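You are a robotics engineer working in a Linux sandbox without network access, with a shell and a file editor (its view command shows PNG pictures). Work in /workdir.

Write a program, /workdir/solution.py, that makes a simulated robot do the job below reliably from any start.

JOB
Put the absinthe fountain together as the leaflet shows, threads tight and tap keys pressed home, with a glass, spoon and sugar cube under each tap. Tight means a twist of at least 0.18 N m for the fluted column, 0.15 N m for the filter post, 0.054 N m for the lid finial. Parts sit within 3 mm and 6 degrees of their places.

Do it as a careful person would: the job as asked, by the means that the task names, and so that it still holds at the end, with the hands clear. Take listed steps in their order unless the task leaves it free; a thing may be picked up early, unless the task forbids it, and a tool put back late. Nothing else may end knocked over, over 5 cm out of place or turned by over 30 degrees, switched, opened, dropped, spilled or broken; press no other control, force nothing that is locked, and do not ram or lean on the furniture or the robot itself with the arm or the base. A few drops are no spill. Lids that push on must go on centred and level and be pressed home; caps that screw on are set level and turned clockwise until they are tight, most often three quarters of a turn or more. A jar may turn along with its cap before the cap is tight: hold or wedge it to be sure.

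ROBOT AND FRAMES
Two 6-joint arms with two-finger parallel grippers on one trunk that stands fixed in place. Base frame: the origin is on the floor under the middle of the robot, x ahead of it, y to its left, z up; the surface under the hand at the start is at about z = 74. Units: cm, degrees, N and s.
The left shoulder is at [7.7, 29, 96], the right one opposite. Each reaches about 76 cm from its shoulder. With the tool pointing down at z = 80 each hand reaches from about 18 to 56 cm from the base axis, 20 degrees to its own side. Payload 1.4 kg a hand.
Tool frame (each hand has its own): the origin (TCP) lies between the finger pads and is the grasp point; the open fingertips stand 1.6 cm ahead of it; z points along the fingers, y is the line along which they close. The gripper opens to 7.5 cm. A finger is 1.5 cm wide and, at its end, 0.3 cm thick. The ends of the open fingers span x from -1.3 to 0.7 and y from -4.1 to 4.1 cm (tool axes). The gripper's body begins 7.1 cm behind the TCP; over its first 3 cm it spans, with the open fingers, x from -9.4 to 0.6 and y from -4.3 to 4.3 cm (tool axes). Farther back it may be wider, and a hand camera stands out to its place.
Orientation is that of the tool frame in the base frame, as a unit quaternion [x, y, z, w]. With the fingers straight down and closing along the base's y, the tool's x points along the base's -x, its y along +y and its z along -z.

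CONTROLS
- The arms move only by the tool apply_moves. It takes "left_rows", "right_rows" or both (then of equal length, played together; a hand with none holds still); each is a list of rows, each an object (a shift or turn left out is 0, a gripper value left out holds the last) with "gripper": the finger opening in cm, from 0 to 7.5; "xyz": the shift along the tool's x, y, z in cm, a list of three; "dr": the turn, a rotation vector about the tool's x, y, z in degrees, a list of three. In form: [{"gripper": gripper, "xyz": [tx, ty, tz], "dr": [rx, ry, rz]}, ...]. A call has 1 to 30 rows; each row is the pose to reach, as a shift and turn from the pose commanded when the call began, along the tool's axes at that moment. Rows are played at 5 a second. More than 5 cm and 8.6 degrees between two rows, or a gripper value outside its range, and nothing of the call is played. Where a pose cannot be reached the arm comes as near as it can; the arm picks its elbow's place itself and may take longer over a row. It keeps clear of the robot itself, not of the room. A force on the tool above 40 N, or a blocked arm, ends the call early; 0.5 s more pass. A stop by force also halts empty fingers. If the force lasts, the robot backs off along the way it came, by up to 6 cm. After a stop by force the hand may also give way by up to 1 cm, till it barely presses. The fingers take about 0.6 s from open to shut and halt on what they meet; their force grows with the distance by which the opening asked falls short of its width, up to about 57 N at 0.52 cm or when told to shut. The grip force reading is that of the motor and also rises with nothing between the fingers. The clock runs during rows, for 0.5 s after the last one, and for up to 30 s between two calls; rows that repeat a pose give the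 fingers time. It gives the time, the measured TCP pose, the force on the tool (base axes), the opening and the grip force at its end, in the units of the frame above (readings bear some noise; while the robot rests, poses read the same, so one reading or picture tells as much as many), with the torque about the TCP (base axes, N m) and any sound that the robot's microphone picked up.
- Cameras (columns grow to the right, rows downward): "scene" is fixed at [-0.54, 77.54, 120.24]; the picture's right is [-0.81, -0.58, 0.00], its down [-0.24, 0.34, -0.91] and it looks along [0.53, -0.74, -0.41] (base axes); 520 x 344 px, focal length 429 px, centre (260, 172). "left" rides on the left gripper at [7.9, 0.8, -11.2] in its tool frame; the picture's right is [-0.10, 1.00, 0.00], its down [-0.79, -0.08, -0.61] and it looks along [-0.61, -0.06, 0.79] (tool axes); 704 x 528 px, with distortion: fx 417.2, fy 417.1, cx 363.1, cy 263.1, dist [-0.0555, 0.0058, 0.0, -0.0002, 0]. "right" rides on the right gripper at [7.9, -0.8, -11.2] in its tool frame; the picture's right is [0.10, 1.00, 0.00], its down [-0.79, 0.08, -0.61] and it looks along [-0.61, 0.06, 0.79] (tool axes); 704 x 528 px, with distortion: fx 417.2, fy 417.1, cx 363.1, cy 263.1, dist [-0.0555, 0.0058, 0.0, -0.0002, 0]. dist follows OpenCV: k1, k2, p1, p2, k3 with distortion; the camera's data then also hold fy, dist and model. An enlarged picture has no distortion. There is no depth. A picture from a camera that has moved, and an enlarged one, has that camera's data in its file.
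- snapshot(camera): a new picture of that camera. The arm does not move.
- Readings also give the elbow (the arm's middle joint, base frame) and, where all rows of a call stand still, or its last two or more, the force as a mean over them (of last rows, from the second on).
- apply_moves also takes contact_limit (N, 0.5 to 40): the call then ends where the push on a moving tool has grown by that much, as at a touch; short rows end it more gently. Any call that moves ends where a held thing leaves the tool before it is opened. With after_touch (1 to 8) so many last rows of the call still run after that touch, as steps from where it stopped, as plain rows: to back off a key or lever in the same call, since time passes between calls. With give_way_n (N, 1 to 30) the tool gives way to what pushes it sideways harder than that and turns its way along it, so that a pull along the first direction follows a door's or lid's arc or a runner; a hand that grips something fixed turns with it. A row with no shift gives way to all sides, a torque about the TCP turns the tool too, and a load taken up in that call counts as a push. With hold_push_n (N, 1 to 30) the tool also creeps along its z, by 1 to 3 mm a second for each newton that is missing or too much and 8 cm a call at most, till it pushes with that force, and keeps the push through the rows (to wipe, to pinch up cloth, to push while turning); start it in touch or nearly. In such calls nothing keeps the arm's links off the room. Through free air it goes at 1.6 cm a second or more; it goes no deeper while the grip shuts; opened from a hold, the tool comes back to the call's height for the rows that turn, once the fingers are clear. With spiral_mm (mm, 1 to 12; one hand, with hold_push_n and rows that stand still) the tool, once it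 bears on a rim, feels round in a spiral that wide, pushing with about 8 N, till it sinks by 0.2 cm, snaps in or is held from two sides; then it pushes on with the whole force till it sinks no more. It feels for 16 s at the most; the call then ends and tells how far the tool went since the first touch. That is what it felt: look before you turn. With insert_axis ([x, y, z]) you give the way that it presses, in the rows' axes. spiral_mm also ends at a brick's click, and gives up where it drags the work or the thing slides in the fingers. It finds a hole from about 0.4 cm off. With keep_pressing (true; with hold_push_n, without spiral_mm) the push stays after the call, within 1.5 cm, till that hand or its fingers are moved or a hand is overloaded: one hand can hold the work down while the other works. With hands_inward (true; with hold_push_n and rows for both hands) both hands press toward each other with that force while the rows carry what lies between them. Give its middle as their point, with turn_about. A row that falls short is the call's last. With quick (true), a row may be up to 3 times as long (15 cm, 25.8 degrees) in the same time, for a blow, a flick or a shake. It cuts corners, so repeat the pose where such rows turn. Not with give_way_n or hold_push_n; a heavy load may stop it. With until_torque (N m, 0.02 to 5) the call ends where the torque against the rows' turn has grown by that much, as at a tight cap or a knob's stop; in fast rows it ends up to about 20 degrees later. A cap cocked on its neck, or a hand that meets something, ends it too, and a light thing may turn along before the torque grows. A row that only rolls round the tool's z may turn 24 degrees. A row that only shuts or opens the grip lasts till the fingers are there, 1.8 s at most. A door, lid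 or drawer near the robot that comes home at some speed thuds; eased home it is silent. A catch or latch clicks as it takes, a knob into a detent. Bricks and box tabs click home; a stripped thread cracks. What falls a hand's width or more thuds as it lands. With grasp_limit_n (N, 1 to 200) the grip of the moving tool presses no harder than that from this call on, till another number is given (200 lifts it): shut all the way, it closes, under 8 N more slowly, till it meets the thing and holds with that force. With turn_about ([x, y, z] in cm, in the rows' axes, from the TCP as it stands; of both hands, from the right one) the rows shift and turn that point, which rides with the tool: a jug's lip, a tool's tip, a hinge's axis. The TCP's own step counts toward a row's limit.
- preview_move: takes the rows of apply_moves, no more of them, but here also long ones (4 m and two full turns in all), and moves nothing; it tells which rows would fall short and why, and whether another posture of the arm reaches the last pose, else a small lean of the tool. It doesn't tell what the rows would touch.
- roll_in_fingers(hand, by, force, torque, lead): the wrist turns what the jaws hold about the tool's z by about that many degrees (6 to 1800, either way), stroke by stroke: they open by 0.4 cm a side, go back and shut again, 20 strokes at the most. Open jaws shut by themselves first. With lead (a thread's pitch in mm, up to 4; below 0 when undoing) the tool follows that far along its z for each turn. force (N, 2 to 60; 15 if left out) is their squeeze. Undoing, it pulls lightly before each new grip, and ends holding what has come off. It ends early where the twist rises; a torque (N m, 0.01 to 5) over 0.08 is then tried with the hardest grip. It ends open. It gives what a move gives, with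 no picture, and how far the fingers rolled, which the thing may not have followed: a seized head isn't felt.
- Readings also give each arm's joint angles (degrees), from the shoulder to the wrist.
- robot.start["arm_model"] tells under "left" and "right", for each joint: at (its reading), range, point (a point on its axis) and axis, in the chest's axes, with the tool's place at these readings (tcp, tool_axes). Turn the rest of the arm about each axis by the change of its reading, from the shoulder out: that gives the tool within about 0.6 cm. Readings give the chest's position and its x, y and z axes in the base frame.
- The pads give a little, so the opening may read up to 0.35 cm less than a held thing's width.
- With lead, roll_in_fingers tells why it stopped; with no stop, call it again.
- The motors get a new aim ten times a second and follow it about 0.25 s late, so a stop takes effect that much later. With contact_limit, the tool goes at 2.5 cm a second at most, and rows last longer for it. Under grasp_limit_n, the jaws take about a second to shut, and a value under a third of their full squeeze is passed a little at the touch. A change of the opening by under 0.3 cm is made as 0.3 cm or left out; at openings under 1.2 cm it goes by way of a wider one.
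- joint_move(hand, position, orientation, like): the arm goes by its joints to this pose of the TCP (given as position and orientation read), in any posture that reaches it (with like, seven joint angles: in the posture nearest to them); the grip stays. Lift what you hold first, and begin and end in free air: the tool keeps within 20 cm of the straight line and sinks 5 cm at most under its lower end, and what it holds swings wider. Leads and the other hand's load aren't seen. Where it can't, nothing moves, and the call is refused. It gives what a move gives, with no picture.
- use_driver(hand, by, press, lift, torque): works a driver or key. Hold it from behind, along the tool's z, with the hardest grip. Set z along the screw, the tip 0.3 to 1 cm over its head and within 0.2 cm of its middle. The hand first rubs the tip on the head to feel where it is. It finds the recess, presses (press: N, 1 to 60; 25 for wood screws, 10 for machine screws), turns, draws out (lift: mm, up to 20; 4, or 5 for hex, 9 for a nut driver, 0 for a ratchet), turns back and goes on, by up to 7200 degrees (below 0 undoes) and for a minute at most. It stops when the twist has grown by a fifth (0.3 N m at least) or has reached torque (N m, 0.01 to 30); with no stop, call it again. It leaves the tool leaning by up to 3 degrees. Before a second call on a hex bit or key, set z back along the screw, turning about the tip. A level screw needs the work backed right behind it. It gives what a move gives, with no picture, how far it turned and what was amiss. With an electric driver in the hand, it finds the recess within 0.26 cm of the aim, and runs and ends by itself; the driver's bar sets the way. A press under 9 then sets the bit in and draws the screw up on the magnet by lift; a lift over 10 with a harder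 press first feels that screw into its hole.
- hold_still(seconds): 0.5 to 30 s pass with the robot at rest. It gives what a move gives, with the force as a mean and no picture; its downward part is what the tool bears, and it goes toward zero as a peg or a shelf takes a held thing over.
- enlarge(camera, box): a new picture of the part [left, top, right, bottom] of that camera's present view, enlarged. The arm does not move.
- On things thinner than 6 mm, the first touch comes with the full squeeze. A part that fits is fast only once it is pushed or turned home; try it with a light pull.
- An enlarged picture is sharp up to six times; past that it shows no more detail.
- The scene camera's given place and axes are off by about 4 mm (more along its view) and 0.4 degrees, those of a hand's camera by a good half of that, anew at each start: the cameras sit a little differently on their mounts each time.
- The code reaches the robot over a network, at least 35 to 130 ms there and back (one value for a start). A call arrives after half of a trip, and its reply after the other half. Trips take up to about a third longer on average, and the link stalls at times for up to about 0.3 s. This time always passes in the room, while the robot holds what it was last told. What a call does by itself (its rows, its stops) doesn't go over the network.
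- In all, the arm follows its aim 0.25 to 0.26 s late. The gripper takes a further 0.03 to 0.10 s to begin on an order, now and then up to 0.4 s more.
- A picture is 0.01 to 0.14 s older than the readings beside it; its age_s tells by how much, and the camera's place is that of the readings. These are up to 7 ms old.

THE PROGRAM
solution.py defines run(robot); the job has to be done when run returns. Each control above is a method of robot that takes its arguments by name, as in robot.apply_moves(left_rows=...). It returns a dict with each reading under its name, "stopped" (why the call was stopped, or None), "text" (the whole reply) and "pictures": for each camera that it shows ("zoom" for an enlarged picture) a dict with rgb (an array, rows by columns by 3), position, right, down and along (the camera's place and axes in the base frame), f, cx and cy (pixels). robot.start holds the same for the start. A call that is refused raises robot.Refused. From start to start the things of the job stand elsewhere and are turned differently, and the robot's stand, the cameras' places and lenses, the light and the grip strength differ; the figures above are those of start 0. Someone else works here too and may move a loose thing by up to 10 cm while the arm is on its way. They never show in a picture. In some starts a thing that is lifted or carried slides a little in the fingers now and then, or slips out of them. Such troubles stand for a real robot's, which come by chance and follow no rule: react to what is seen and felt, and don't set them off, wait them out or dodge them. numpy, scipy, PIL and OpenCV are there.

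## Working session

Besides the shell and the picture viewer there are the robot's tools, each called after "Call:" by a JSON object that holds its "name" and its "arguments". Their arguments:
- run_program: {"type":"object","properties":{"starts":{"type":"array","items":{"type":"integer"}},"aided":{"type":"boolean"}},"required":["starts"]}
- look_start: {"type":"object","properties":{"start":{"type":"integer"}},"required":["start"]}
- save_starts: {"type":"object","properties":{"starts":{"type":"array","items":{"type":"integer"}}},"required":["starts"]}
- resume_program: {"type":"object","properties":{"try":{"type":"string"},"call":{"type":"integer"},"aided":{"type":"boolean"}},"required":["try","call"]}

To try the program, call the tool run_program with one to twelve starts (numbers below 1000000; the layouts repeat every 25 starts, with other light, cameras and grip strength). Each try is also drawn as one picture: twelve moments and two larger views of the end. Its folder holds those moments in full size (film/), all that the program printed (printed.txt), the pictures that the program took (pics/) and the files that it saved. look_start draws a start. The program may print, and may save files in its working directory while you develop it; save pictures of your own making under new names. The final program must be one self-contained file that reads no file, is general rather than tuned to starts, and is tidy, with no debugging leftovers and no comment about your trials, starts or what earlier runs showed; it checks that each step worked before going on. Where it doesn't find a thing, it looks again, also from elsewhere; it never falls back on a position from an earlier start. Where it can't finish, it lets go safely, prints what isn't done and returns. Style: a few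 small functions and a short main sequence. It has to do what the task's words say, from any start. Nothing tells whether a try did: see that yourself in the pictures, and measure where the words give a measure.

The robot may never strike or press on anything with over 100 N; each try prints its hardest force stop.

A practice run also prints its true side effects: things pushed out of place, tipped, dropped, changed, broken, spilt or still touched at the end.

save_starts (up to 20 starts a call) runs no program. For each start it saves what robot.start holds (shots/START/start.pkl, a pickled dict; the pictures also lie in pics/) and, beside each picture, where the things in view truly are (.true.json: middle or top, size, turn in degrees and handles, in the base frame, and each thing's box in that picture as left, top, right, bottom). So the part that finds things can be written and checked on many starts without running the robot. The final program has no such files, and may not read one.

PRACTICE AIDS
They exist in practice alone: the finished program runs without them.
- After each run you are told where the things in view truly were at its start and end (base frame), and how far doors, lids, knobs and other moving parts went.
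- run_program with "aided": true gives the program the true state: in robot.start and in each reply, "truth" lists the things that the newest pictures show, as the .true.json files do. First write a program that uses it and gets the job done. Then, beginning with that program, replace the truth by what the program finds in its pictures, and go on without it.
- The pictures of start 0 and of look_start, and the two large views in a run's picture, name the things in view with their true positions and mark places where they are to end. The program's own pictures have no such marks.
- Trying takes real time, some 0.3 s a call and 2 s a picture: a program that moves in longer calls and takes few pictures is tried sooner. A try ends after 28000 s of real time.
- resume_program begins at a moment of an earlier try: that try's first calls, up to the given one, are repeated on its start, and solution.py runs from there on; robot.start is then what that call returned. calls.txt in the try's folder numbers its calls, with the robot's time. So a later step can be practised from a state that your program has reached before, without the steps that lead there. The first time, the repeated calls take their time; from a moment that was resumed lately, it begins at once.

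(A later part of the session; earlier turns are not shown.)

View /workdir/tmp/a.png

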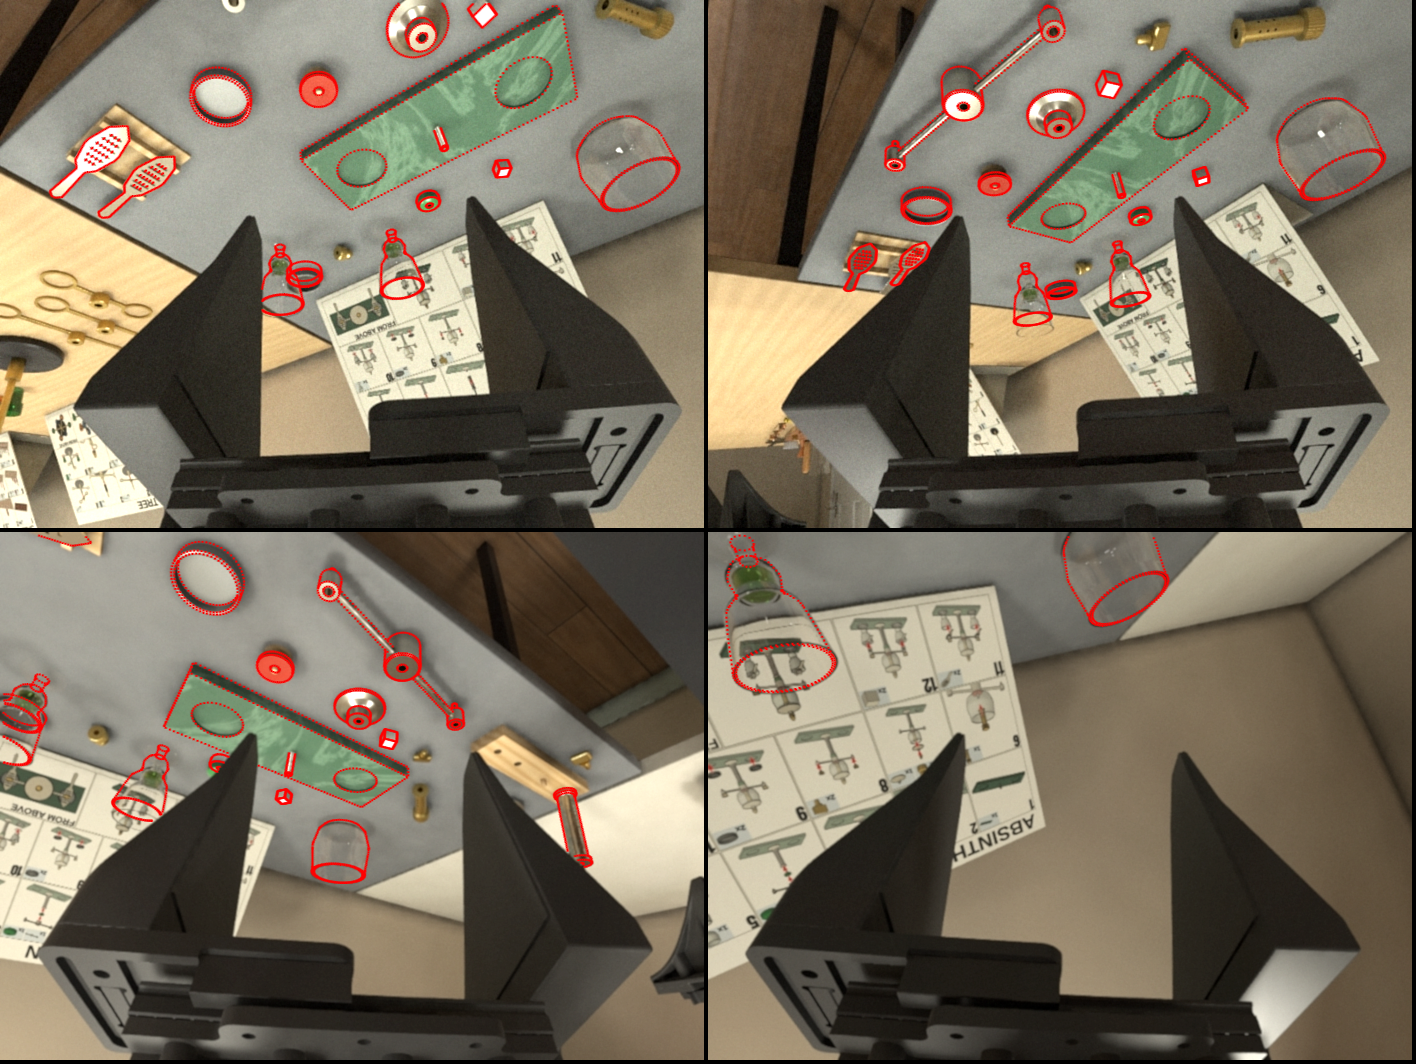

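```bash
cd /workdir; ls; wc -l src/* tools/*
```

```text
pics
runs
shots
solution.py
src
start0
tmp
tools
    105 src/a_head.py
    205 src/b_shapes.py
     97 src/c_arm.py
    104 src/d_filter.py
    125 src/e_vision.py
      0 tools/__pycache__
     32 tools/ba.py
     58 tools/ba2.py
     40 tools/base0.py
      7 tools/build.py
     43 tools/camfit.py
     14 tools/geo0.py
     70 tools/kfit.py
     25 tools/kin0.py
     22 tools/lib.py
     15 tools/mont.py
     14 tools/nav0.py
     35 tools/rect.py
   1011 totalwc: tools/__pycache__: Is a directory
```

```bash
cd /workdir; cat src/a_head.py src/b_shapes.py
```

```text
"""Puts the absinthe fountain together.

Every part has a small solid model. The models' edges are fitted to the camera pictures, and one
Kalman filter holds the places of the parts together with the errors of the arms and cameras.
Lengths are in cm, angles in degrees, forces in N; poses are 4 x 4 matrices.
"""
import itertools

import cv2
import numpy as np
from scipy.spatial import ConvexHull, cKDTree
from scipy.spatial.transform import Rotation

cv2.setNumThreads(1)
RNG = np.random.default_rng(0)
TABLE = 74.0
UP = np.array([0.0, 0.0, 1.0])


class Failed(Exception):
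    """A step did not work out."""


# ---------------------------------------------------------------- poses

def norm(v):
    return float(np.linalg.norm(v))


def unit(v):
    return v / np.maximum(np.linalg.norm(v, axis=-1, keepdims=True), 1e-9)


def pose(p=(0, 0, 0), turn=(0, 0, 0)):
    """The pose at p, turned by a rotation vector."""
    T = np.eye(4)
    T[:3, :3] = cv2.Rodrigues(np.radians(np.asarray(turn, float)))[0]
    T[:3, 3] = p
    return T


def spin(angle):
    return pose(turn=(0, 0, angle))


def rise(height):
    return pose((0, 0, height))


def inv(T):
    out = np.eye(4)
    out[:3, :3] = T[:3, :3].T
    out[:3, 3] = -T[:3, :3].T @ T[:3, 3]
    return out


def apply(T, points):
    return np.asarray(points, float) @ T[:3, :3].T + T[:3, 3]


def moved(T, p):
    """T with its origin at p."""
    out = T.copy()
    out[:3, 3] = p
    return out


def turn_of(T):
    return Rotation.from_matrix(T[:3, :3]).as_rotvec(degrees=True)


def twist(x):
    """The pose for a small turn x[:3] and shift x[3:]."""
    return pose(x[3:], x[:3])


def untwist(T):
    return np.r_[turn_of(T), T[:3, 3]]


def adjoint(T):
    """Carries a twist from T's own axes to its parent's."""
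    R, (x, y, z) = T[:3, :3], T[:3, 3]
    A = np.zeros((6, 6))
    A[:3, :3] = A[3:, 3:] = R
    A[3:, :3] = np.radians([[0, -z, y], [z, 0, -x], [-y, x, 0]]) @ R
    return A


def heading(v):
    return np.degrees(np.arctan2(v[1], v[0]))


def wrap(angle, period=360):
    return (angle + period / 2) % period - period / 2


def lean(T):
    """How far T's z is from upright."""
    return np.degrees(np.arccos(np.clip(T[2, 2], -1, 1)))


def aimed(p, yaw, pitch, roll=0):
    """The tool at p, heading along yaw and pointing pitch below the horizon."""
    return pose(p, (0, 0, yaw)) @ pose(turn=(0, 90 + pitch, 0)) @ spin(roll)


# ---------------------------------------------------------------- solid models

def along(a, b, step):
    """Points spread over the line from a to b."""
    n = max(1, int(round(norm(np.subtract(b, a)) / step)))
    return np.asarray(a, float) + np.outer((np.arange(n) + 0.5) / n, np.subtract(b, a))


def circle(r, z=0.0, x=0.0, y=0.0, n=40):
    a = np.linspace(0, 2 * np.pi, n + 1)
    return np.c_[x + r * np.cos(a), y + r * np.sin(a), np.full(n + 1, z)]


class Lathe:
    """A turned solid. Its outline (r, z) runs from the bottom outward, up and back in."""

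    def __init__(self, outline, at=None, step=0.2):
        self.at, self.step = np.eye(4) if at is None else at, step
        self.outline = rz = np.array(outline, float)
        run = np.diff(rz, axis=0)
        self.normals = unit(np.c_[run[:, 1], -run[:, 0]])
        faces = np.r_[self.normals[:1], self.normals, self.normals[-1:]]
        rings = []
        for (r, z), a, b in zip(rz, faces, faces[1:]):
            if r > 0.1:
                out = circle(1, n=int(np.clip(6.3 * r / step, 14, 80)))[:-1]
                rings.append(np.c_[out * r + z * UP, np.cross(UP, out), out * a[0] + a[1] * UP,
                                   out * b[0] + b[1] * UP, np.full(len(out), a @ b < 0.8)])
        self.creases = np.concatenate(rings)
        sides = [(along(a, b, step), n, unit(b - a)) for a, b, n in zip(rz, rz[1:], self.normals) if abs(n[0]) > 0.3]
        self.sides = np.concatenate([np.c_[p, np.tile(np.r_[n, t], (len(p), 1))] for p, n, t in sides])

    def limbs(self, eye):
        """Where the round sides turn away from the eye: points, directions, normals."""
        r, z, nr, nz, tr, tz = self.sides.T
        c = (nr * r - nz * (eye[2] - z)) / (nr * (norm(eye[:2]) + 1e-6))
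        out = []
        for sign in (1, -1):
            a = np.arctan2(eye[1], eye[0]) + sign * np.arccos(np.clip(c, -1, 1))
            x, y = np.cos(a), np.sin(a)
            out.append(np.c_[r * x, r * y, z, tr * x, tr * y, tz, nr * x, nr * y, nz][abs(c) < 1])
        return np.concatenate(out)

    def hides(self, points, eye):
        d = eye - points
        (r0, z0), (r1, z1) = self.outline[:-1].T, self.outline[1:].T
        px, py, pz, dx, dy, dz = np.c_[points, d].T[:, :, None]
        dz1 = np.where(abs(z1 - z0) < 1e-4, 1e-4, z1 - z0)
        u0, du = (pz - z0) / dz1, dz / dz1
        ra, rb = r0 + (r1 - r0) * u0, (r1 - r0) * du
        a, b, c = dx * dx + dy * dy - rb * rb, px * dx + py * dy - ra * rb, px * px + py * py - ra * ra
        root = b * b - a * c
        t = (-b + np.sqrt(abs(root)) * np.array([1, -1])[:, None, None]) / (a + 1e-12)
        return ((root > 0) & (t > 0) & (t < 1) & (abs(u0 + t * du - 0.5) <= 0.5)).any((0, 2))

    def surface(self, step):
        rz = np.concatenate([along(a, b, step) for a, b in zip(self.outline, self.outline[1:])] + [self.outline])
        return np.concatenate([circle(r, z, n=int(6.3 * r / step) + 4) for r, z in rz])


class Hull:
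    """A convex solid round some corners."""

    def __init__(self, corners, step=0.2):
        self.at, self.hull = np.eye(4), ConvexHull(np.array(corners, float))
        self.planes = np.unique(self.hull.equations.round(6), axis=0)
        creases = []
        for i, face in enumerate(self.hull.simplices):
            for k, j in enumerate(self.hull.neighbors[i]):
                n, m = self.hull.equations[[i, j], :3]
                if j > i and n @ m < 0.9999:
                    a, b = self.hull.points[np.delete(face, k)]
                    p = along(a, b, step)
                    creases.append(np.c_[p, np.tile(np.r_[unit(b - a), n, m, n @ m < 0.6], (len(p), 1))])
        self.creases = np.concatenate(creases)

    def limbs(self, eye):
        return np.zeros((0, 9))

    def gap(self, points):
        """About how far the points lie outside."""
        return (points @ self.planes[:, :3].T + self.planes[:, 3]).max(-1)

    def hides(self, points, eye):
        here, there = (x @ self.planes[:, :3].T + self.planes[:, 3] for x in (points, eye))
        t = here / (here - there + 1e-12)
        enter, leave = np.where(here > there, t, 0).max(1), np.where(here < there, t, 1).min(1)
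        return (np.maximum(enter, 0) < np.minimum(leave, 1))

    def surface(self, step):
        out = []
        for a, b, c in self.hull.points[self.hull.simplices]:
            n = int(max(norm(a - b), norm(a - c), norm(b - c)) / step) + 1
            u, v = np.mgrid[:n + 1, :n + 1].reshape(2, -1) / n
            out.append((a + np.outer(u, b - a) + np.outer(v, c - a))[u + v < 1.001])
        return np.concatenate(out)


class Mark:
    """A line drawn on a face that looks along normal."""

    def __init__(self, line, normal=UP, step=0.2):
        self.at, line = np.eye(4), np.array(line, float)
        runs = [(along(a, b, step), unit(b - a)) for a, b in zip(line, line[1:])]
        self.creases = np.concatenate([np.c_[p, np.tile(np.r_[t, normal, normal, 1], (len(p), 1))] for p, t in runs])

    def limbs(self, eye):
        return np.zeros((0, 9))

    def hides(self, points, eye):
        return np.zeros(len(points), bool)

    def surface(self, step):
        return self.creases[:, :3]


def box(x, y, z, step=0.2):
    return Hull(list(itertools.product(x, y, z)), step)


def thinned(points, step):
    return points[np.unique((points / step).round(), axis=0, return_index=True)[1]]


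class Shape:
    """Several solids that make up one thing. Pieces in `bulk` take up room but show no edges."""

    def __init__(self, *pieces, bulk=(), clear=False, step=0.5):
        self.pieces, self.solids, self.clear = pieces, pieces + tuple(bulk), clear
        self.cloud = thinned(np.concatenate([apply(s.at, s.surface(step)) for s in self.solids]), step * 0.8)
        self.middle = (self.cloud.min(0) + self.cloud.max(0)) / 2
        self.radius = np.linalg.norm(self.cloud - self.middle, axis=1).max()

    def hides(self, points, eye):
        """Which points it hides from the eye (both in its own axes)."""
        hidden = np.zeros(len(points), bool)
        rays = unit(points - eye)
        near = np.linalg.norm(np.cross(self.middle - eye, rays), axis=1) < self.radius + 0.3
        if near.any() and not self.clear:
            for s in self.solids:
                hidden[near] |= s.hides(apply(inv(s.at), points[near]), apply(inv(s.at), eye))
        return hidden

    def edges(self, eye):
        """The edge points that the eye sees, and the edges' directions there."""
        out = []
        for s in self.pieces:
            local, c = apply(inv(s.at), eye), s.creases
            a, b = (((local - c[:, :3]) * c[:, k:k + 3]).sum(1) > 0 for k in (6, 9))
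            keep = (a != b) | ((c[:, 12] > 0) & (a | self.clear))
            e = np.r_[np.c_[c[:, :6], unit(c[:, 6:9] + c[:, 9:12])][keep], s.limbs(local)]
            out.append(np.c_[apply(s.at, e[:, :3]), e[:, 3:6] @ s.at[:3, :3].T, e[:, 6:] @ s.at[:3, :3].T])
        e = np.concatenate(out)
        e = e[~self.hides(e[:, :3] + 0.04 * e[:, 6:], eye)]
        return e[:, :3], e[:, 3:6]


def spoon_shape():
    half = [(-4.6, 0), (-3.15, 1.12), (-0.4, 1.65), (0.4, 1.65), (3.15, 1.12), (4.2, 0.45), (9.5, 0.67), (10.15, 0.2)]
    rim = [(x, y, 0.2) for x, y in half] + [(x, -y, 0.2) for x, y in half[::-1]]
    slots = [Mark([(s * x + d, -w, 0.2), (s * x + d, w, 0.2)], step=0.4)
             for x, w in ((0.5, 1.0), (1.5, 0.9), (2.4, 0.6)) for s in (1, -1) for d in (0.1, -0.1)]
    blade = Hull([(x, s * y, z) for x, y in half[:6] for s in (1, -1) for z in (0, 0.15)])
    return Shape(Mark(rim), *slots, bulk=[blade, box((4.2, 10), (-0.45, 0.45), (0, 0.15))])


def crosspiece_shape():
    tap = [(0, 0.1), (0.25, 0.1), (0.3, 1.0), (0.87, 1.3), (0.87, 3), (0.43, 3), (0.43, 1.6), (0, 1.6)]
    hub = [(0.46, 0), (1.7, 0), (1.7, 2.88), (1.58, 3), (0.46, 3), (0.46, 0)]
    arms = [Lathe([(0.35, 1.8), (0.35, 9.1)], pose((0, 0, 2.2), (0, 90 * s, 0)), 0.35) for s in (1, -1)]
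    return Shape(Lathe(hub), Lathe(tap, pose((10, 0, 0))), Lathe(tap, pose((-10, 0, 0))), *arms)


SHAPES = {
    "plinth": Shape(box((-15, 15), (-5.5, 5.5), (0, 1.6), 0.5), Mark(circle(3, 1.6, 10), step=0.5),
                    Mark(circle(3, 1.6, -10), step=0.5), Lathe([(0.39, 1.6), (0.39, 4.9), (0.3, 5), (0, 5)]), step=0.8),
    "foot": Shape(Lathe([(0.46, 0), (2.9, 0), (2.9, 0.3), (2, 0.5), (1.3, 1.1), (1.3, 2.2), (0.46, 2.2), (0.46, 0)])),
    "column": Shape(Lathe([(0, 0), (1.4, 0), (1.4, 0.4), (1.15, 0.65), (1.15, 10), (1.4, 10), (1.4, 10.6), (0.38, 10.6),
                           (0.39, 17.45), (0.28, 17.6), (0, 17.6)], step=0.25)),
    "knop": Shape(Lathe([(0.46, 0), (1.2, 0), (1.5, 0.17), (1.6, 0.45), (1.6, 1.1), (1.5, 1.38), (1.15, 1.56), (0.46, 1.6),
                         (0.46, 0)])),
    "crosspiece": crosspiece_shape(),
    "gasket": Shape(Lathe([(0.46, 0), (1.8, 0), (1.8, 0.5), (0.46, 0.5), (0.46, 0)])),
    "stand": Shape(Lathe([(0, 0), (1.5, 0), (1.5, 0.5), (0.8, 0.5), (0.8, 1.4), (0.35, 1.4), (0.35, 2.2), (0, 2.2)])),
    "bowl": Shape(Lathe([(2.4, 0), (3.5, 0.45), (4.25, 1.3), (4.95, 4), (4.9, 4.8), (4.5, 8.2), (4.5, 9), (4.2, 9), (4.2, 8.9)],
                        step=0.35), clear=True),
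    "post": Shape(Lathe([(0.42, 1), (0.42, 0), (1.2, 0), (1.2, 0.3), (0.85, 0.3), (0.85, 5.9), (1.3, 6), (1.3, 7.35),
                         (1.15, 7.5), (0, 7.5)])),
    "lid": Shape(Lathe([(0, 0), (4.05, 0), (4.05, 0.6), (4.65, 0.6), (4.65, 0.75), (3.2, 1.55), (0.9, 2.2), (0.9, 3.4),
                        (0.3, 3.4), (0.3, 4.3), (0.2, 4.4), (0, 4.4)], step=0.25)),
    "finial": Shape(Lathe([(0.32, 1), (0.32, 0), (1.15, 0), (1.15, 1.2), (0.6, 1.4), (0.82, 1.7), (0.88, 2), (0.75, 2.35),
                           (0.45, 2.72), (0, 3)], step=0.12)),
    "key": Shape(Lathe([(0, 0), (0.25, 0), (0.39, 0.25), (0.39, 1.3), (0.7, 1.3), (0.7, 1.6), (0, 1.6)], step=0.12),
                 box((-1.1, 1.1), (-0.38, 0.38), (1.6, 3), 0.12), step=0.4),
    "saucer": Shape(Lathe([(0, 0), (2.9, 0), (2.9, 1.4), (2.65, 1.4), (2.65, 0.3), (0, 0.3)], step=0.3)),
    "glass": Shape(Lathe([(2.4, 0.1), (0.7, 0.5), (0.55, 1), (0.55, 2), (1.3, 2.7), (1.6, 3.5), (1.4, 4.6), (1.5, 5.1), (2.35, 6.3),
                          (2.65, 7.8), (3.05, 10.5), (2.9, 10.5), (2.9, 10.4)], step=0.3), clear=True),
    "spoon": spoon_shape(),
    "sugar": Shape(box((-0.8, 0.8), (-0.8, 0.8), (0, 1.5), 0.12)),
    "rack": Shape(box((-9.5, 9.5), (-2.5, 2.5), (0, 1.8), 0.4), Mark(circle(0.46, 1.8, 3.5, n=14)),
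                  Mark(circle(0.46, 1.8, 7.5, n=14)),
                  bulk=[Lathe([(0.35, 1.8), (0.35, 2.8), (0, 2.8)], pose((x, 0, 0))) for x in (-2.2, -7.3)], step=0.7),
}
```

```bash
cd /workdir; cat src/c_arm.py src/d_filter.py src/e_vision.py
```

```text
# ---------------------------------------------------------------- the arms' geometry

LIMITS = np.array([[-148, 173], [-88, 118], [2, 175], [-88, 88], [2, 178], [-118, 118]], float)
HOME_ANGLES = np.array([0, 0, 90, 90, 90, 0], float)
JOINT_POINTS = np.array([[0, 0, 0], [2, 0, 0], [2, 0, 26.4], [26.5, 0, 32.4], [26.5, 0, 25], [26.5, 0, 20]])
HOME_TOOL = pose((22.1, 0, 8.37), (0, 180, 0))
LINK_MASSES = [(1, (2, 0, 13), 1.2), (2, (14, 0, 31), 1.0), (3, (27, 0, 27), 0.45), (4, (26.5, 0, 22), 0.4),
               (5, (26, 0, 16), 0.7)]


def shoulder(side):
    """side is 1 for the left arm, -1 for the right."""
    return np.array([6.0, 30.0 * side, 96.0])


def joint_axes(side):
    return np.array([[0, 0, -side], [0, 1, 0], [0, 1, 0], [0, 1, 0], [side, 0, 0], [0, 0, side]], float)


def links(side, q):
    """How each link lies, as a motion from the home posture."""
    T, out = pose(shoulder(side)), []
    for point, axis, angle in zip(JOINT_POINTS, joint_axes(side), q - HOME_ANGLES):
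        step = pose(turn=axis * angle)
        T = T @ moved(step, point - step[:3, :3] @ point)
        out.append(T)
    return out


def forward(side, q):
    return links(side, q)[-1] @ HOME_TOOL


def joint_lines(side, q):
    """A point on each joint's axis, and that axis."""
    frames = np.array(links(side, q))
    return (np.einsum("nij,nj->ni", frames[:, :3, :3], JOINT_POINTS) + frames[:, :3, 3],
            np.einsum("nij,nj->ni", frames[:, :3, :3], joint_axes(side)))


def gravity_torques(side, q):
    frames, (points, axes), torques = links(side, q), joint_lines(side, q), np.zeros(6)
    for link, centre, mass in LINK_MASSES:
        arm = apply(frames[link], centre) - points[:link + 1]
        torques[:link + 1] += 0.0981 * mass * (arm[:, 0] * axes[:link + 1, 1] - arm[:, 1] * axes[:link + 1, 0])
    return torques


def inverse(side, T):
    """The joint angles for a tool pose, or None beyond the arm's length."""
    x, z = T[:3, 0], T[:3, 2]
    wrist = T[:3, 3] - 4.4 * x - 16.63 * z - shoulder(side)
    h = np.arctan2(wrist[1], wrist[0])
    c, s = np.cos(h), np.sin(h)
    dip = (np.arctan2(c * z[0] + s * z[1], z[2]) + 1) % (2 * np.pi) - 1
    u, v = np.hypot(*wrist[:2]) - 2 - 7.4 * np.sin(dip), wrist[2] - 7.4 * np.cos(dip)
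    upper, fore = 26.4, np.hypot(24.5, 6)
    bend = (u * u + v * v - upper ** 2 - fore ** 2) / (2 * upper * fore)
    if abs(bend) > 0.985:
        return None
    bend = np.arccos(bend)
    q2 = np.arctan2(u, v) - np.arctan2(fore * np.sin(bend), upper + fore * np.cos(bend))
    q3 = bend + np.arctan2(6, 24.5)
    x0 = np.array([c * np.cos(dip), s * np.cos(dip), -np.sin(dip)])
    q5 = np.pi / 2 + side * np.arcsin(np.clip(c * z[1] - s * z[0], -1, 1))
    return np.degrees([-side * h, q2, q3, dip - q2 - q3, q5, side * np.arctan2(T[:3, 1] @ x0, x @ x0)])


def finger_hulls(sign):
    """One finger in tool axes, with its pad at y = 0."""
    tip = [(0.75, 0, 1.6), (0.75, 0.15, 1.6), (-0.3, 0, 1.6), (-0.3, 0.15, 1.6)]
    waist = [(0.75, 0, -1.3), (0.75, 0.62, -1.3), (-2.9, 0, -1.3), (-2.7, 0.5, -1.3)]
    knee = [(0.75, 0.05, -3.5), (0.75, 1.6, -3.5), (-4.9, 0.05, -3.5), (-4.7, 1.3, -3.5)]
    root = [(0.8, 0.2, -7), (0.8, 2.35, -7), (0.8, 2.35, -5.3), (-9.3, 0.2, -5.4), (-9.3, 2.35, -5.6), (-9.3, 2.35, -7),
            (-9.3, 0.2, -7)]
    return [Hull(np.array(a + b) * (1, sign, 1)) for a, b in ((tip, waist), (waist, knee), (knee, root))]


def rod(a, b, r):
    """A six-sided bar from a to b."""
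    a, b = np.array(a, float), np.array(b, float)
    u = unit(np.cross(b - a, (0.1, 1, 0.2)))
    ring = circle(r * 1.08, n=6)[:-1, :2] @ [u, unit(np.cross(b - a, u))]
    return Hull(np.r_[a + ring, b + ring], 2)


FINGERS = {s: finger_hulls(s) for s in (1, -1)}
FINGER_SHAPES = {s: Shape(Mark([(0.75, 0.15 * s, 1.5), (0.75, 0.62 * s, -1.3), (0.75, 2.2 * s, -4.9)], (1, 0, 0)),
                          bulk=FINGERS[s], step=1) for s in (1, -1)}
PALM = [box((-9.4, 1), (-4.3, 4.3), (-10.5, -6.2), 2), rod((-4.4, 0, -10), (-4.4, 0, -20), 2.9)]
STALK = [rod((-1.5, 0, -12), (8, 0, -12), 0.7),
         Hull([(8.7 + x, y, -11.9 + z) for x, z in ((1.7, 0), (0, 1.7), (-1.7, 0), (0, -1.7)) for y in (-2, 2)], 2)]
PALM_SHAPE = Shape(bulk=PALM, step=1.5)
LINK_HULLS = [(1, rod((2, 0, 0), (2, 0, 28), 4.5)), (2, rod((0, 0, 29), (28, 0, 32.4), 4)),
              (3, rod((26.5, 0, 34), (26.5, 0, 25), 3.6)), (3, rod((29, 0, 25), (36.3, 0, 25), 3.2))]


# ---------------------------------------------------------------- what the robot believes

class Filter:
    """The joint uncertainty of all estimates. Each member owns some numbers and corrects itself."""

    def __init__(self):
        self.members, self.cov = [], np.zeros((0, 0))

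    def add(self, member, spread):
        n = len(self.cov)
        member.slots = np.arange(n, n + len(spread))
        self.members.append(member)
        self.cov = np.pad(self.cov, (0, len(spread)))
        self.reset(member.slots, spread)

    def reset(self, slots, spread):
        """Forgets what was known of some numbers; spread holds deviations or a covariance."""
        self.cov[slots, :] = self.cov[:, slots] = 0
        self.cov[np.ix_(slots, slots)] = np.diag(np.square(spread)) if np.ndim(spread) == 1 else spread

    def loosen(self, slots, spread):
        self.cov[slots, slots] += np.square(spread)

    def relative(self, body, base):
        """body's pose in base's axes, and how its twist depends on the filter's numbers."""
        T, H = body.pose, np.zeros((6, len(self.cov)))
        for member, sign in ((body, 1), (base, -1)):
            while member is not None:
                H[:, member.slots] += sign * member.jacobian()
                member = member.parent
        return (T if base is None else inv(base.pose) @ T), adjoint(inv(T)) @ H

    def update(self, H, weight, pull):
        """Takes in a measurement of H's twist, given as an information matrix and vector."""
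        PH = self.cov @ H.T
        gain = PH @ np.linalg.inv(np.eye(len(H)) + weight @ H @ PH)
        self.cov -= gain @ weight @ PH.T
        self.cov = (self.cov + self.cov.T) / 2
        step = gain @ pull
        for member in self.members:
            member.correct(step[member.slots])


class Body:
    """A part or a camera, at a pose relative to what carries it."""

    def __init__(self, belief, kind, local, spread, parent=None):
        self.belief, self.kind, self.shape = belief, kind, SHAPES.get(kind)
        self.local, self.parent = local, parent
        belief.add(self, spread)

    @property
    def pose(self):
        return self.local if self.parent is None else self.parent.pose @ self.local

    @property
    def position(self):
        return self.pose[:3, 3]

    def jacobian(self):
        return adjoint(self.pose)

    def correct(self, step):
        self.local = self.local @ twist(step)

    def put(self, parent, local, spread):
        """From now on it rides on parent; spread is its uncertainty in the parent's axes."""
        self.parent, self.local = parent, local
        A = adjoint(moved(local, 0)).T
        self.belief.reset(self.slots, A @ np.diag(np.square(spread)) @ A.T)


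class Joints:
    """An arm's true posture: its readings plus fixed offsets, sag and play."""

    OFFSETS = np.array([0.6, 0.6, 0.6, 3.5, 3.5, 3.5])
    PLAY = np.array([0.08, 0.05, 0.05, 0.08, 0.12, 0.12])
    SAG = np.array([0, 0.045, 0.045, 0.3, 0.5, 0])
    parent = None

    def __init__(self, belief, side):
        self.belief, self.side = belief, side
        self.offsets, self.play, self.read = np.zeros(6), np.zeros(6), HOME_ANGLES
        belief.add(self, np.r_[self.OFFSETS, self.PLAY])

    def sense(self, read):
        """Takes new readings. The play of a joint is forgotten as far as it has moved."""
        kept, slots = np.exp(-abs(read - self.read) / 3), self.slots[6:]
        self.belief.cov[slots, :] *= kept[:, None]
        self.belief.cov[:, slots] *= kept
        self.belief.loosen(slots, self.PLAY * np.sqrt(1 - kept ** 2))
        self.read, self.play, self.sag = read, self.play * kept, self.SAG * gravity_torques(self.side, read)
        self.correct(np.zeros(12))

    def correct(self, step):
        self.offsets, self.play = self.offsets + step[:6], self.play + step[6:]
        self.angles = self.read + self.offsets + self.sag + self.play
        self.pose = forward(self.side, self.angles)

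    def jacobian(self):
        points, axes = joint_lines(self.side, self.angles)
        return np.tile(np.r_[axes.T, np.radians(np.cross(points, axes)).T], 2)


# ---------------------------------------------------------------- fitting models to pictures

class Picture:
    """A picture with its lens; camera is the body that took it."""

    def __init__(self, data, camera):
        self.rgb, self.camera, self.f = data["rgb"], camera, data["f"]
        self.centre, self.warp = np.array([data["cx"], data["cy"]]) - 0.5, data.get("dist", (0, 0))[:2]
        self.size, self.slopes = np.array(self.rgb.shape[1::-1]), None

    def project(self, points):
        """Pixels of points given in the camera's axes."""
        xy = points[..., :2] / np.maximum(points[..., 2:], 0.01)
        r2 = np.minimum((xy * xy).sum(-1, keepdims=True), 2)
        return xy * (1 + self.warp[0] * r2 + self.warp[1] * r2 * r2) * self.f + self.centre

    def rays(self, pixels):
        seen = xy = (np.asarray(pixels, float) - self.centre) / self.f
        for _ in range(5):
            r2 = (xy * xy).sum(-1, keepdims=True)
            xy = seen / (1 + self.warp[0] * r2 + self.warp[1] * r2 * r2)
        return np.concatenate([xy, np.ones_like(xy[..., :1])], -1)

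    def inside(self, pixels, margin=3):
        return ((pixels > margin) & (pixels < self.size - 1 - margin)).all(-1)

    def find_slopes(self, image=None, blur=0.9):
        image = np.log(self.rgb + np.float32(25)) if image is None else image
        image = cv2.GaussianBlur(image, (0, 0), blur)
        self.slopes = [cv2.Sobel(image, cv2.CV_32F, *d) for d in ((1, 0), (0, 1))]
        self.grain = 0.02 + 2 * np.median(np.hypot(*[s[::4, ::4] for s in self.slopes]))

    def edge_strength(self, pixels, normals, offsets):
        """For each pixel and offset along its normal: how clear an edge runs across, from 0 to 1."""
        if self.slopes is None:
            self.find_slopes()
        across, lengthwise = 0, 0
        nx, ny = normals.astype(np.float32).T[:, :, None, None]
        for shift in (-1.5, 0, 1.5):
            at = ((pixels + shift * normals[:, ::-1] * (1, -1))[:, None] + normals[:, None] * offsets[:, None])
            gx, gy = (np.atleast_3d(cv2.remap(s, at.astype(np.float32), None, cv2.INTER_LINEAR)) for s in self.slopes)
            across, lengthwise = across + gx * nx + gy * ny, lengthwise + gy * nx - gx * ny
        across, lengthwise = (np.sqrt((x * x).mean(-1)) / 3 for x in (across, lengthwise))
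        return np.maximum(across - lengthwise, 0) / (across + self.grain), across


def visible_edges(picture, shape, T, blockers):
    """The shape's edges at T (camera axes): pixels, normals, and how a twist moves them across."""
    points, runs = shape.edges(inv(T)[:3, 3])
    seen = apply(T, points)
    keep = picture.inside(picture.project(seen)) & (seen[:, 2] > 3)
    for other, there in blockers:
        back = inv(there)
        keep[keep] = ~other.hides(apply(back, seen[keep]), back[:3, 3])
    points, runs, seen = points[keep], runs[keep], seen[keep]
    pixels = picture.project(seen)
    slopes = np.stack([picture.project(seen + 0.01 * axis) - pixels for axis in T[:3, :3].T], -1) / 0.01
    normals = unit(np.einsum("nij,nj->ni", slopes, runs))[:, ::-1] * (1, -1)
    shifts = np.einsum("ni,nij->nj", normals, slopes)
    return pixels, normals, np.c_[np.radians(np.cross(points, shifts)), shifts]


def best_twist(table, offsets, J, start, cov):
    """Searches the likely twists for the one that lays most model edges on picture edges."""
    values, vectors = np.linalg.eigh(cov)
    root = vectors * np.sqrt(np.maximum(values, 1e-12))
    rows, pitch = np.arange(len(J)), offsets[1] - offsets[0]
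    best = np.linalg.solve(root, start)[None]
    reach = np.sqrt(((J @ root) ** 2).sum(1).mean())
    for width, count in ((1.2, 700), (0.45, 300), (0.2, 200), (0.08, 150)):
        soft = cv2.GaussianBlur(table, (0, 1), max(0.6, 0.15 * width * reach / pitch))
        tries = np.r_[best, best[RNG.integers(len(best), size=count)] + width * RNG.normal(size=(count, 6))]
        columns = np.clip(((tries @ root.T - start) @ J.T - offsets[0]) / pitch + 0.5, 0, len(offsets) - 1)
        gain = (soft[rows, columns.astype(int)].mean(1) - soft.mean()) * np.exp(-0.02 * (tries ** 2).sum(1))
        best = tries[np.argsort(-gain)[:4]]
    return root @ best[0]


class Fit:
    """Fits a shape that is expected at T (camera axes), with covariance cov of its twist."""

    def __init__(self, picture, shape, T, cov, blockers=(), rounds=3):
        self.pose, self.twist, self.score, self.count = T, np.zeros(6), 0.0, 0
        depth = max(apply(T, shape.middle)[2], 5)
        tight = max(0.6, 0.018 * picture.f / depth)
        prior = np.linalg.inv(cov + 1e-8 * np.eye(6))
        for step in range(rounds):
            pixels, normals, J = visible_edges(picture, shape, self.pose, blockers)
            self.count = len(J)
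            if self.count < 12:
                self.count = 0
                return
            doubt = np.sqrt(((J @ cov) * J).sum(1).mean())
            reach = 5 * tight + min(70, 3.5 * doubt * (1, 0.15, 0)[min(step, 2)])
            offsets = np.linspace(-reach, reach, 2 * int(min(reach / 0.7, 45)) + 1)
            table, raw = picture.edge_strength(pixels, normals, offsets)
            start = self.twist
            if step < 2 and doubt > tight * (1, 6)[step]:
                self.twist = best_twist(table, offsets, J, start, cov if step == 0 else cov * 0.03 + np.outer(start, start))
            self.settle(table, raw, offsets, J, start, prior, tight)
            self.pose = T @ twist(self.twist)
        floor = np.diag(np.square([0.25, 0.25, 0.25, 0, 0, 0]))
        sight = unit(inv(self.pose)[:3, 3] - shape.middle)
        floor[3:, 3:] = (0.012 + 0.15 * depth / picture.f) ** 2 * np.eye(3) + (0.008 * depth) ** 2 * np.outer(sight, sight)
        floor = adjoint(pose(shape.middle)) @ floor @ adjoint(pose(shape.middle)).T
        damping = np.linalg.inv(np.eye(6) + self.weight @ floor)
        self.weight, self.pull = damping @ self.weight, damping @ self.pull

    def settle(self, table, raw, offsets, J, start, prior, tight):
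        """Draws the model's edges to the nearest clear ridges of the table."""
        left, mid, right = raw[:, :-2], raw[:, 1:-1], raw[:, 2:]
        pitch = offsets[1] - offsets[0]
        ridges = offsets[1:-1] + pitch * np.clip((left - right) / (2 * (left + right - 2 * mid) - 1e-9), -0.5, 0.5)
        clear = table[:, 1:-1] ** 2 * ((mid > left) & (mid >= right))
        for width in max(tight, pitch * 0.6) * np.array([2.5, 1.8, 1.3, 1, 1, 1]):
            share = clear * np.exp(-0.5 * ((ridges - (J @ (self.twist - start))[:, None]) / width) ** 2)
            total = share.sum(1)
            goal = (share * ridges).sum(1) / (total + 1e-9) + J @ start
            trust = total / (total + 0.12)
            weighted = J.T * trust * min(1, 40 / len(J)) / tight ** 2
            self.weight, self.pull = weighted @ J, weighted @ goal
            self.twist = np.linalg.solve(self.weight + prior, self.pull)
        self.score = float(trust.mean())
```

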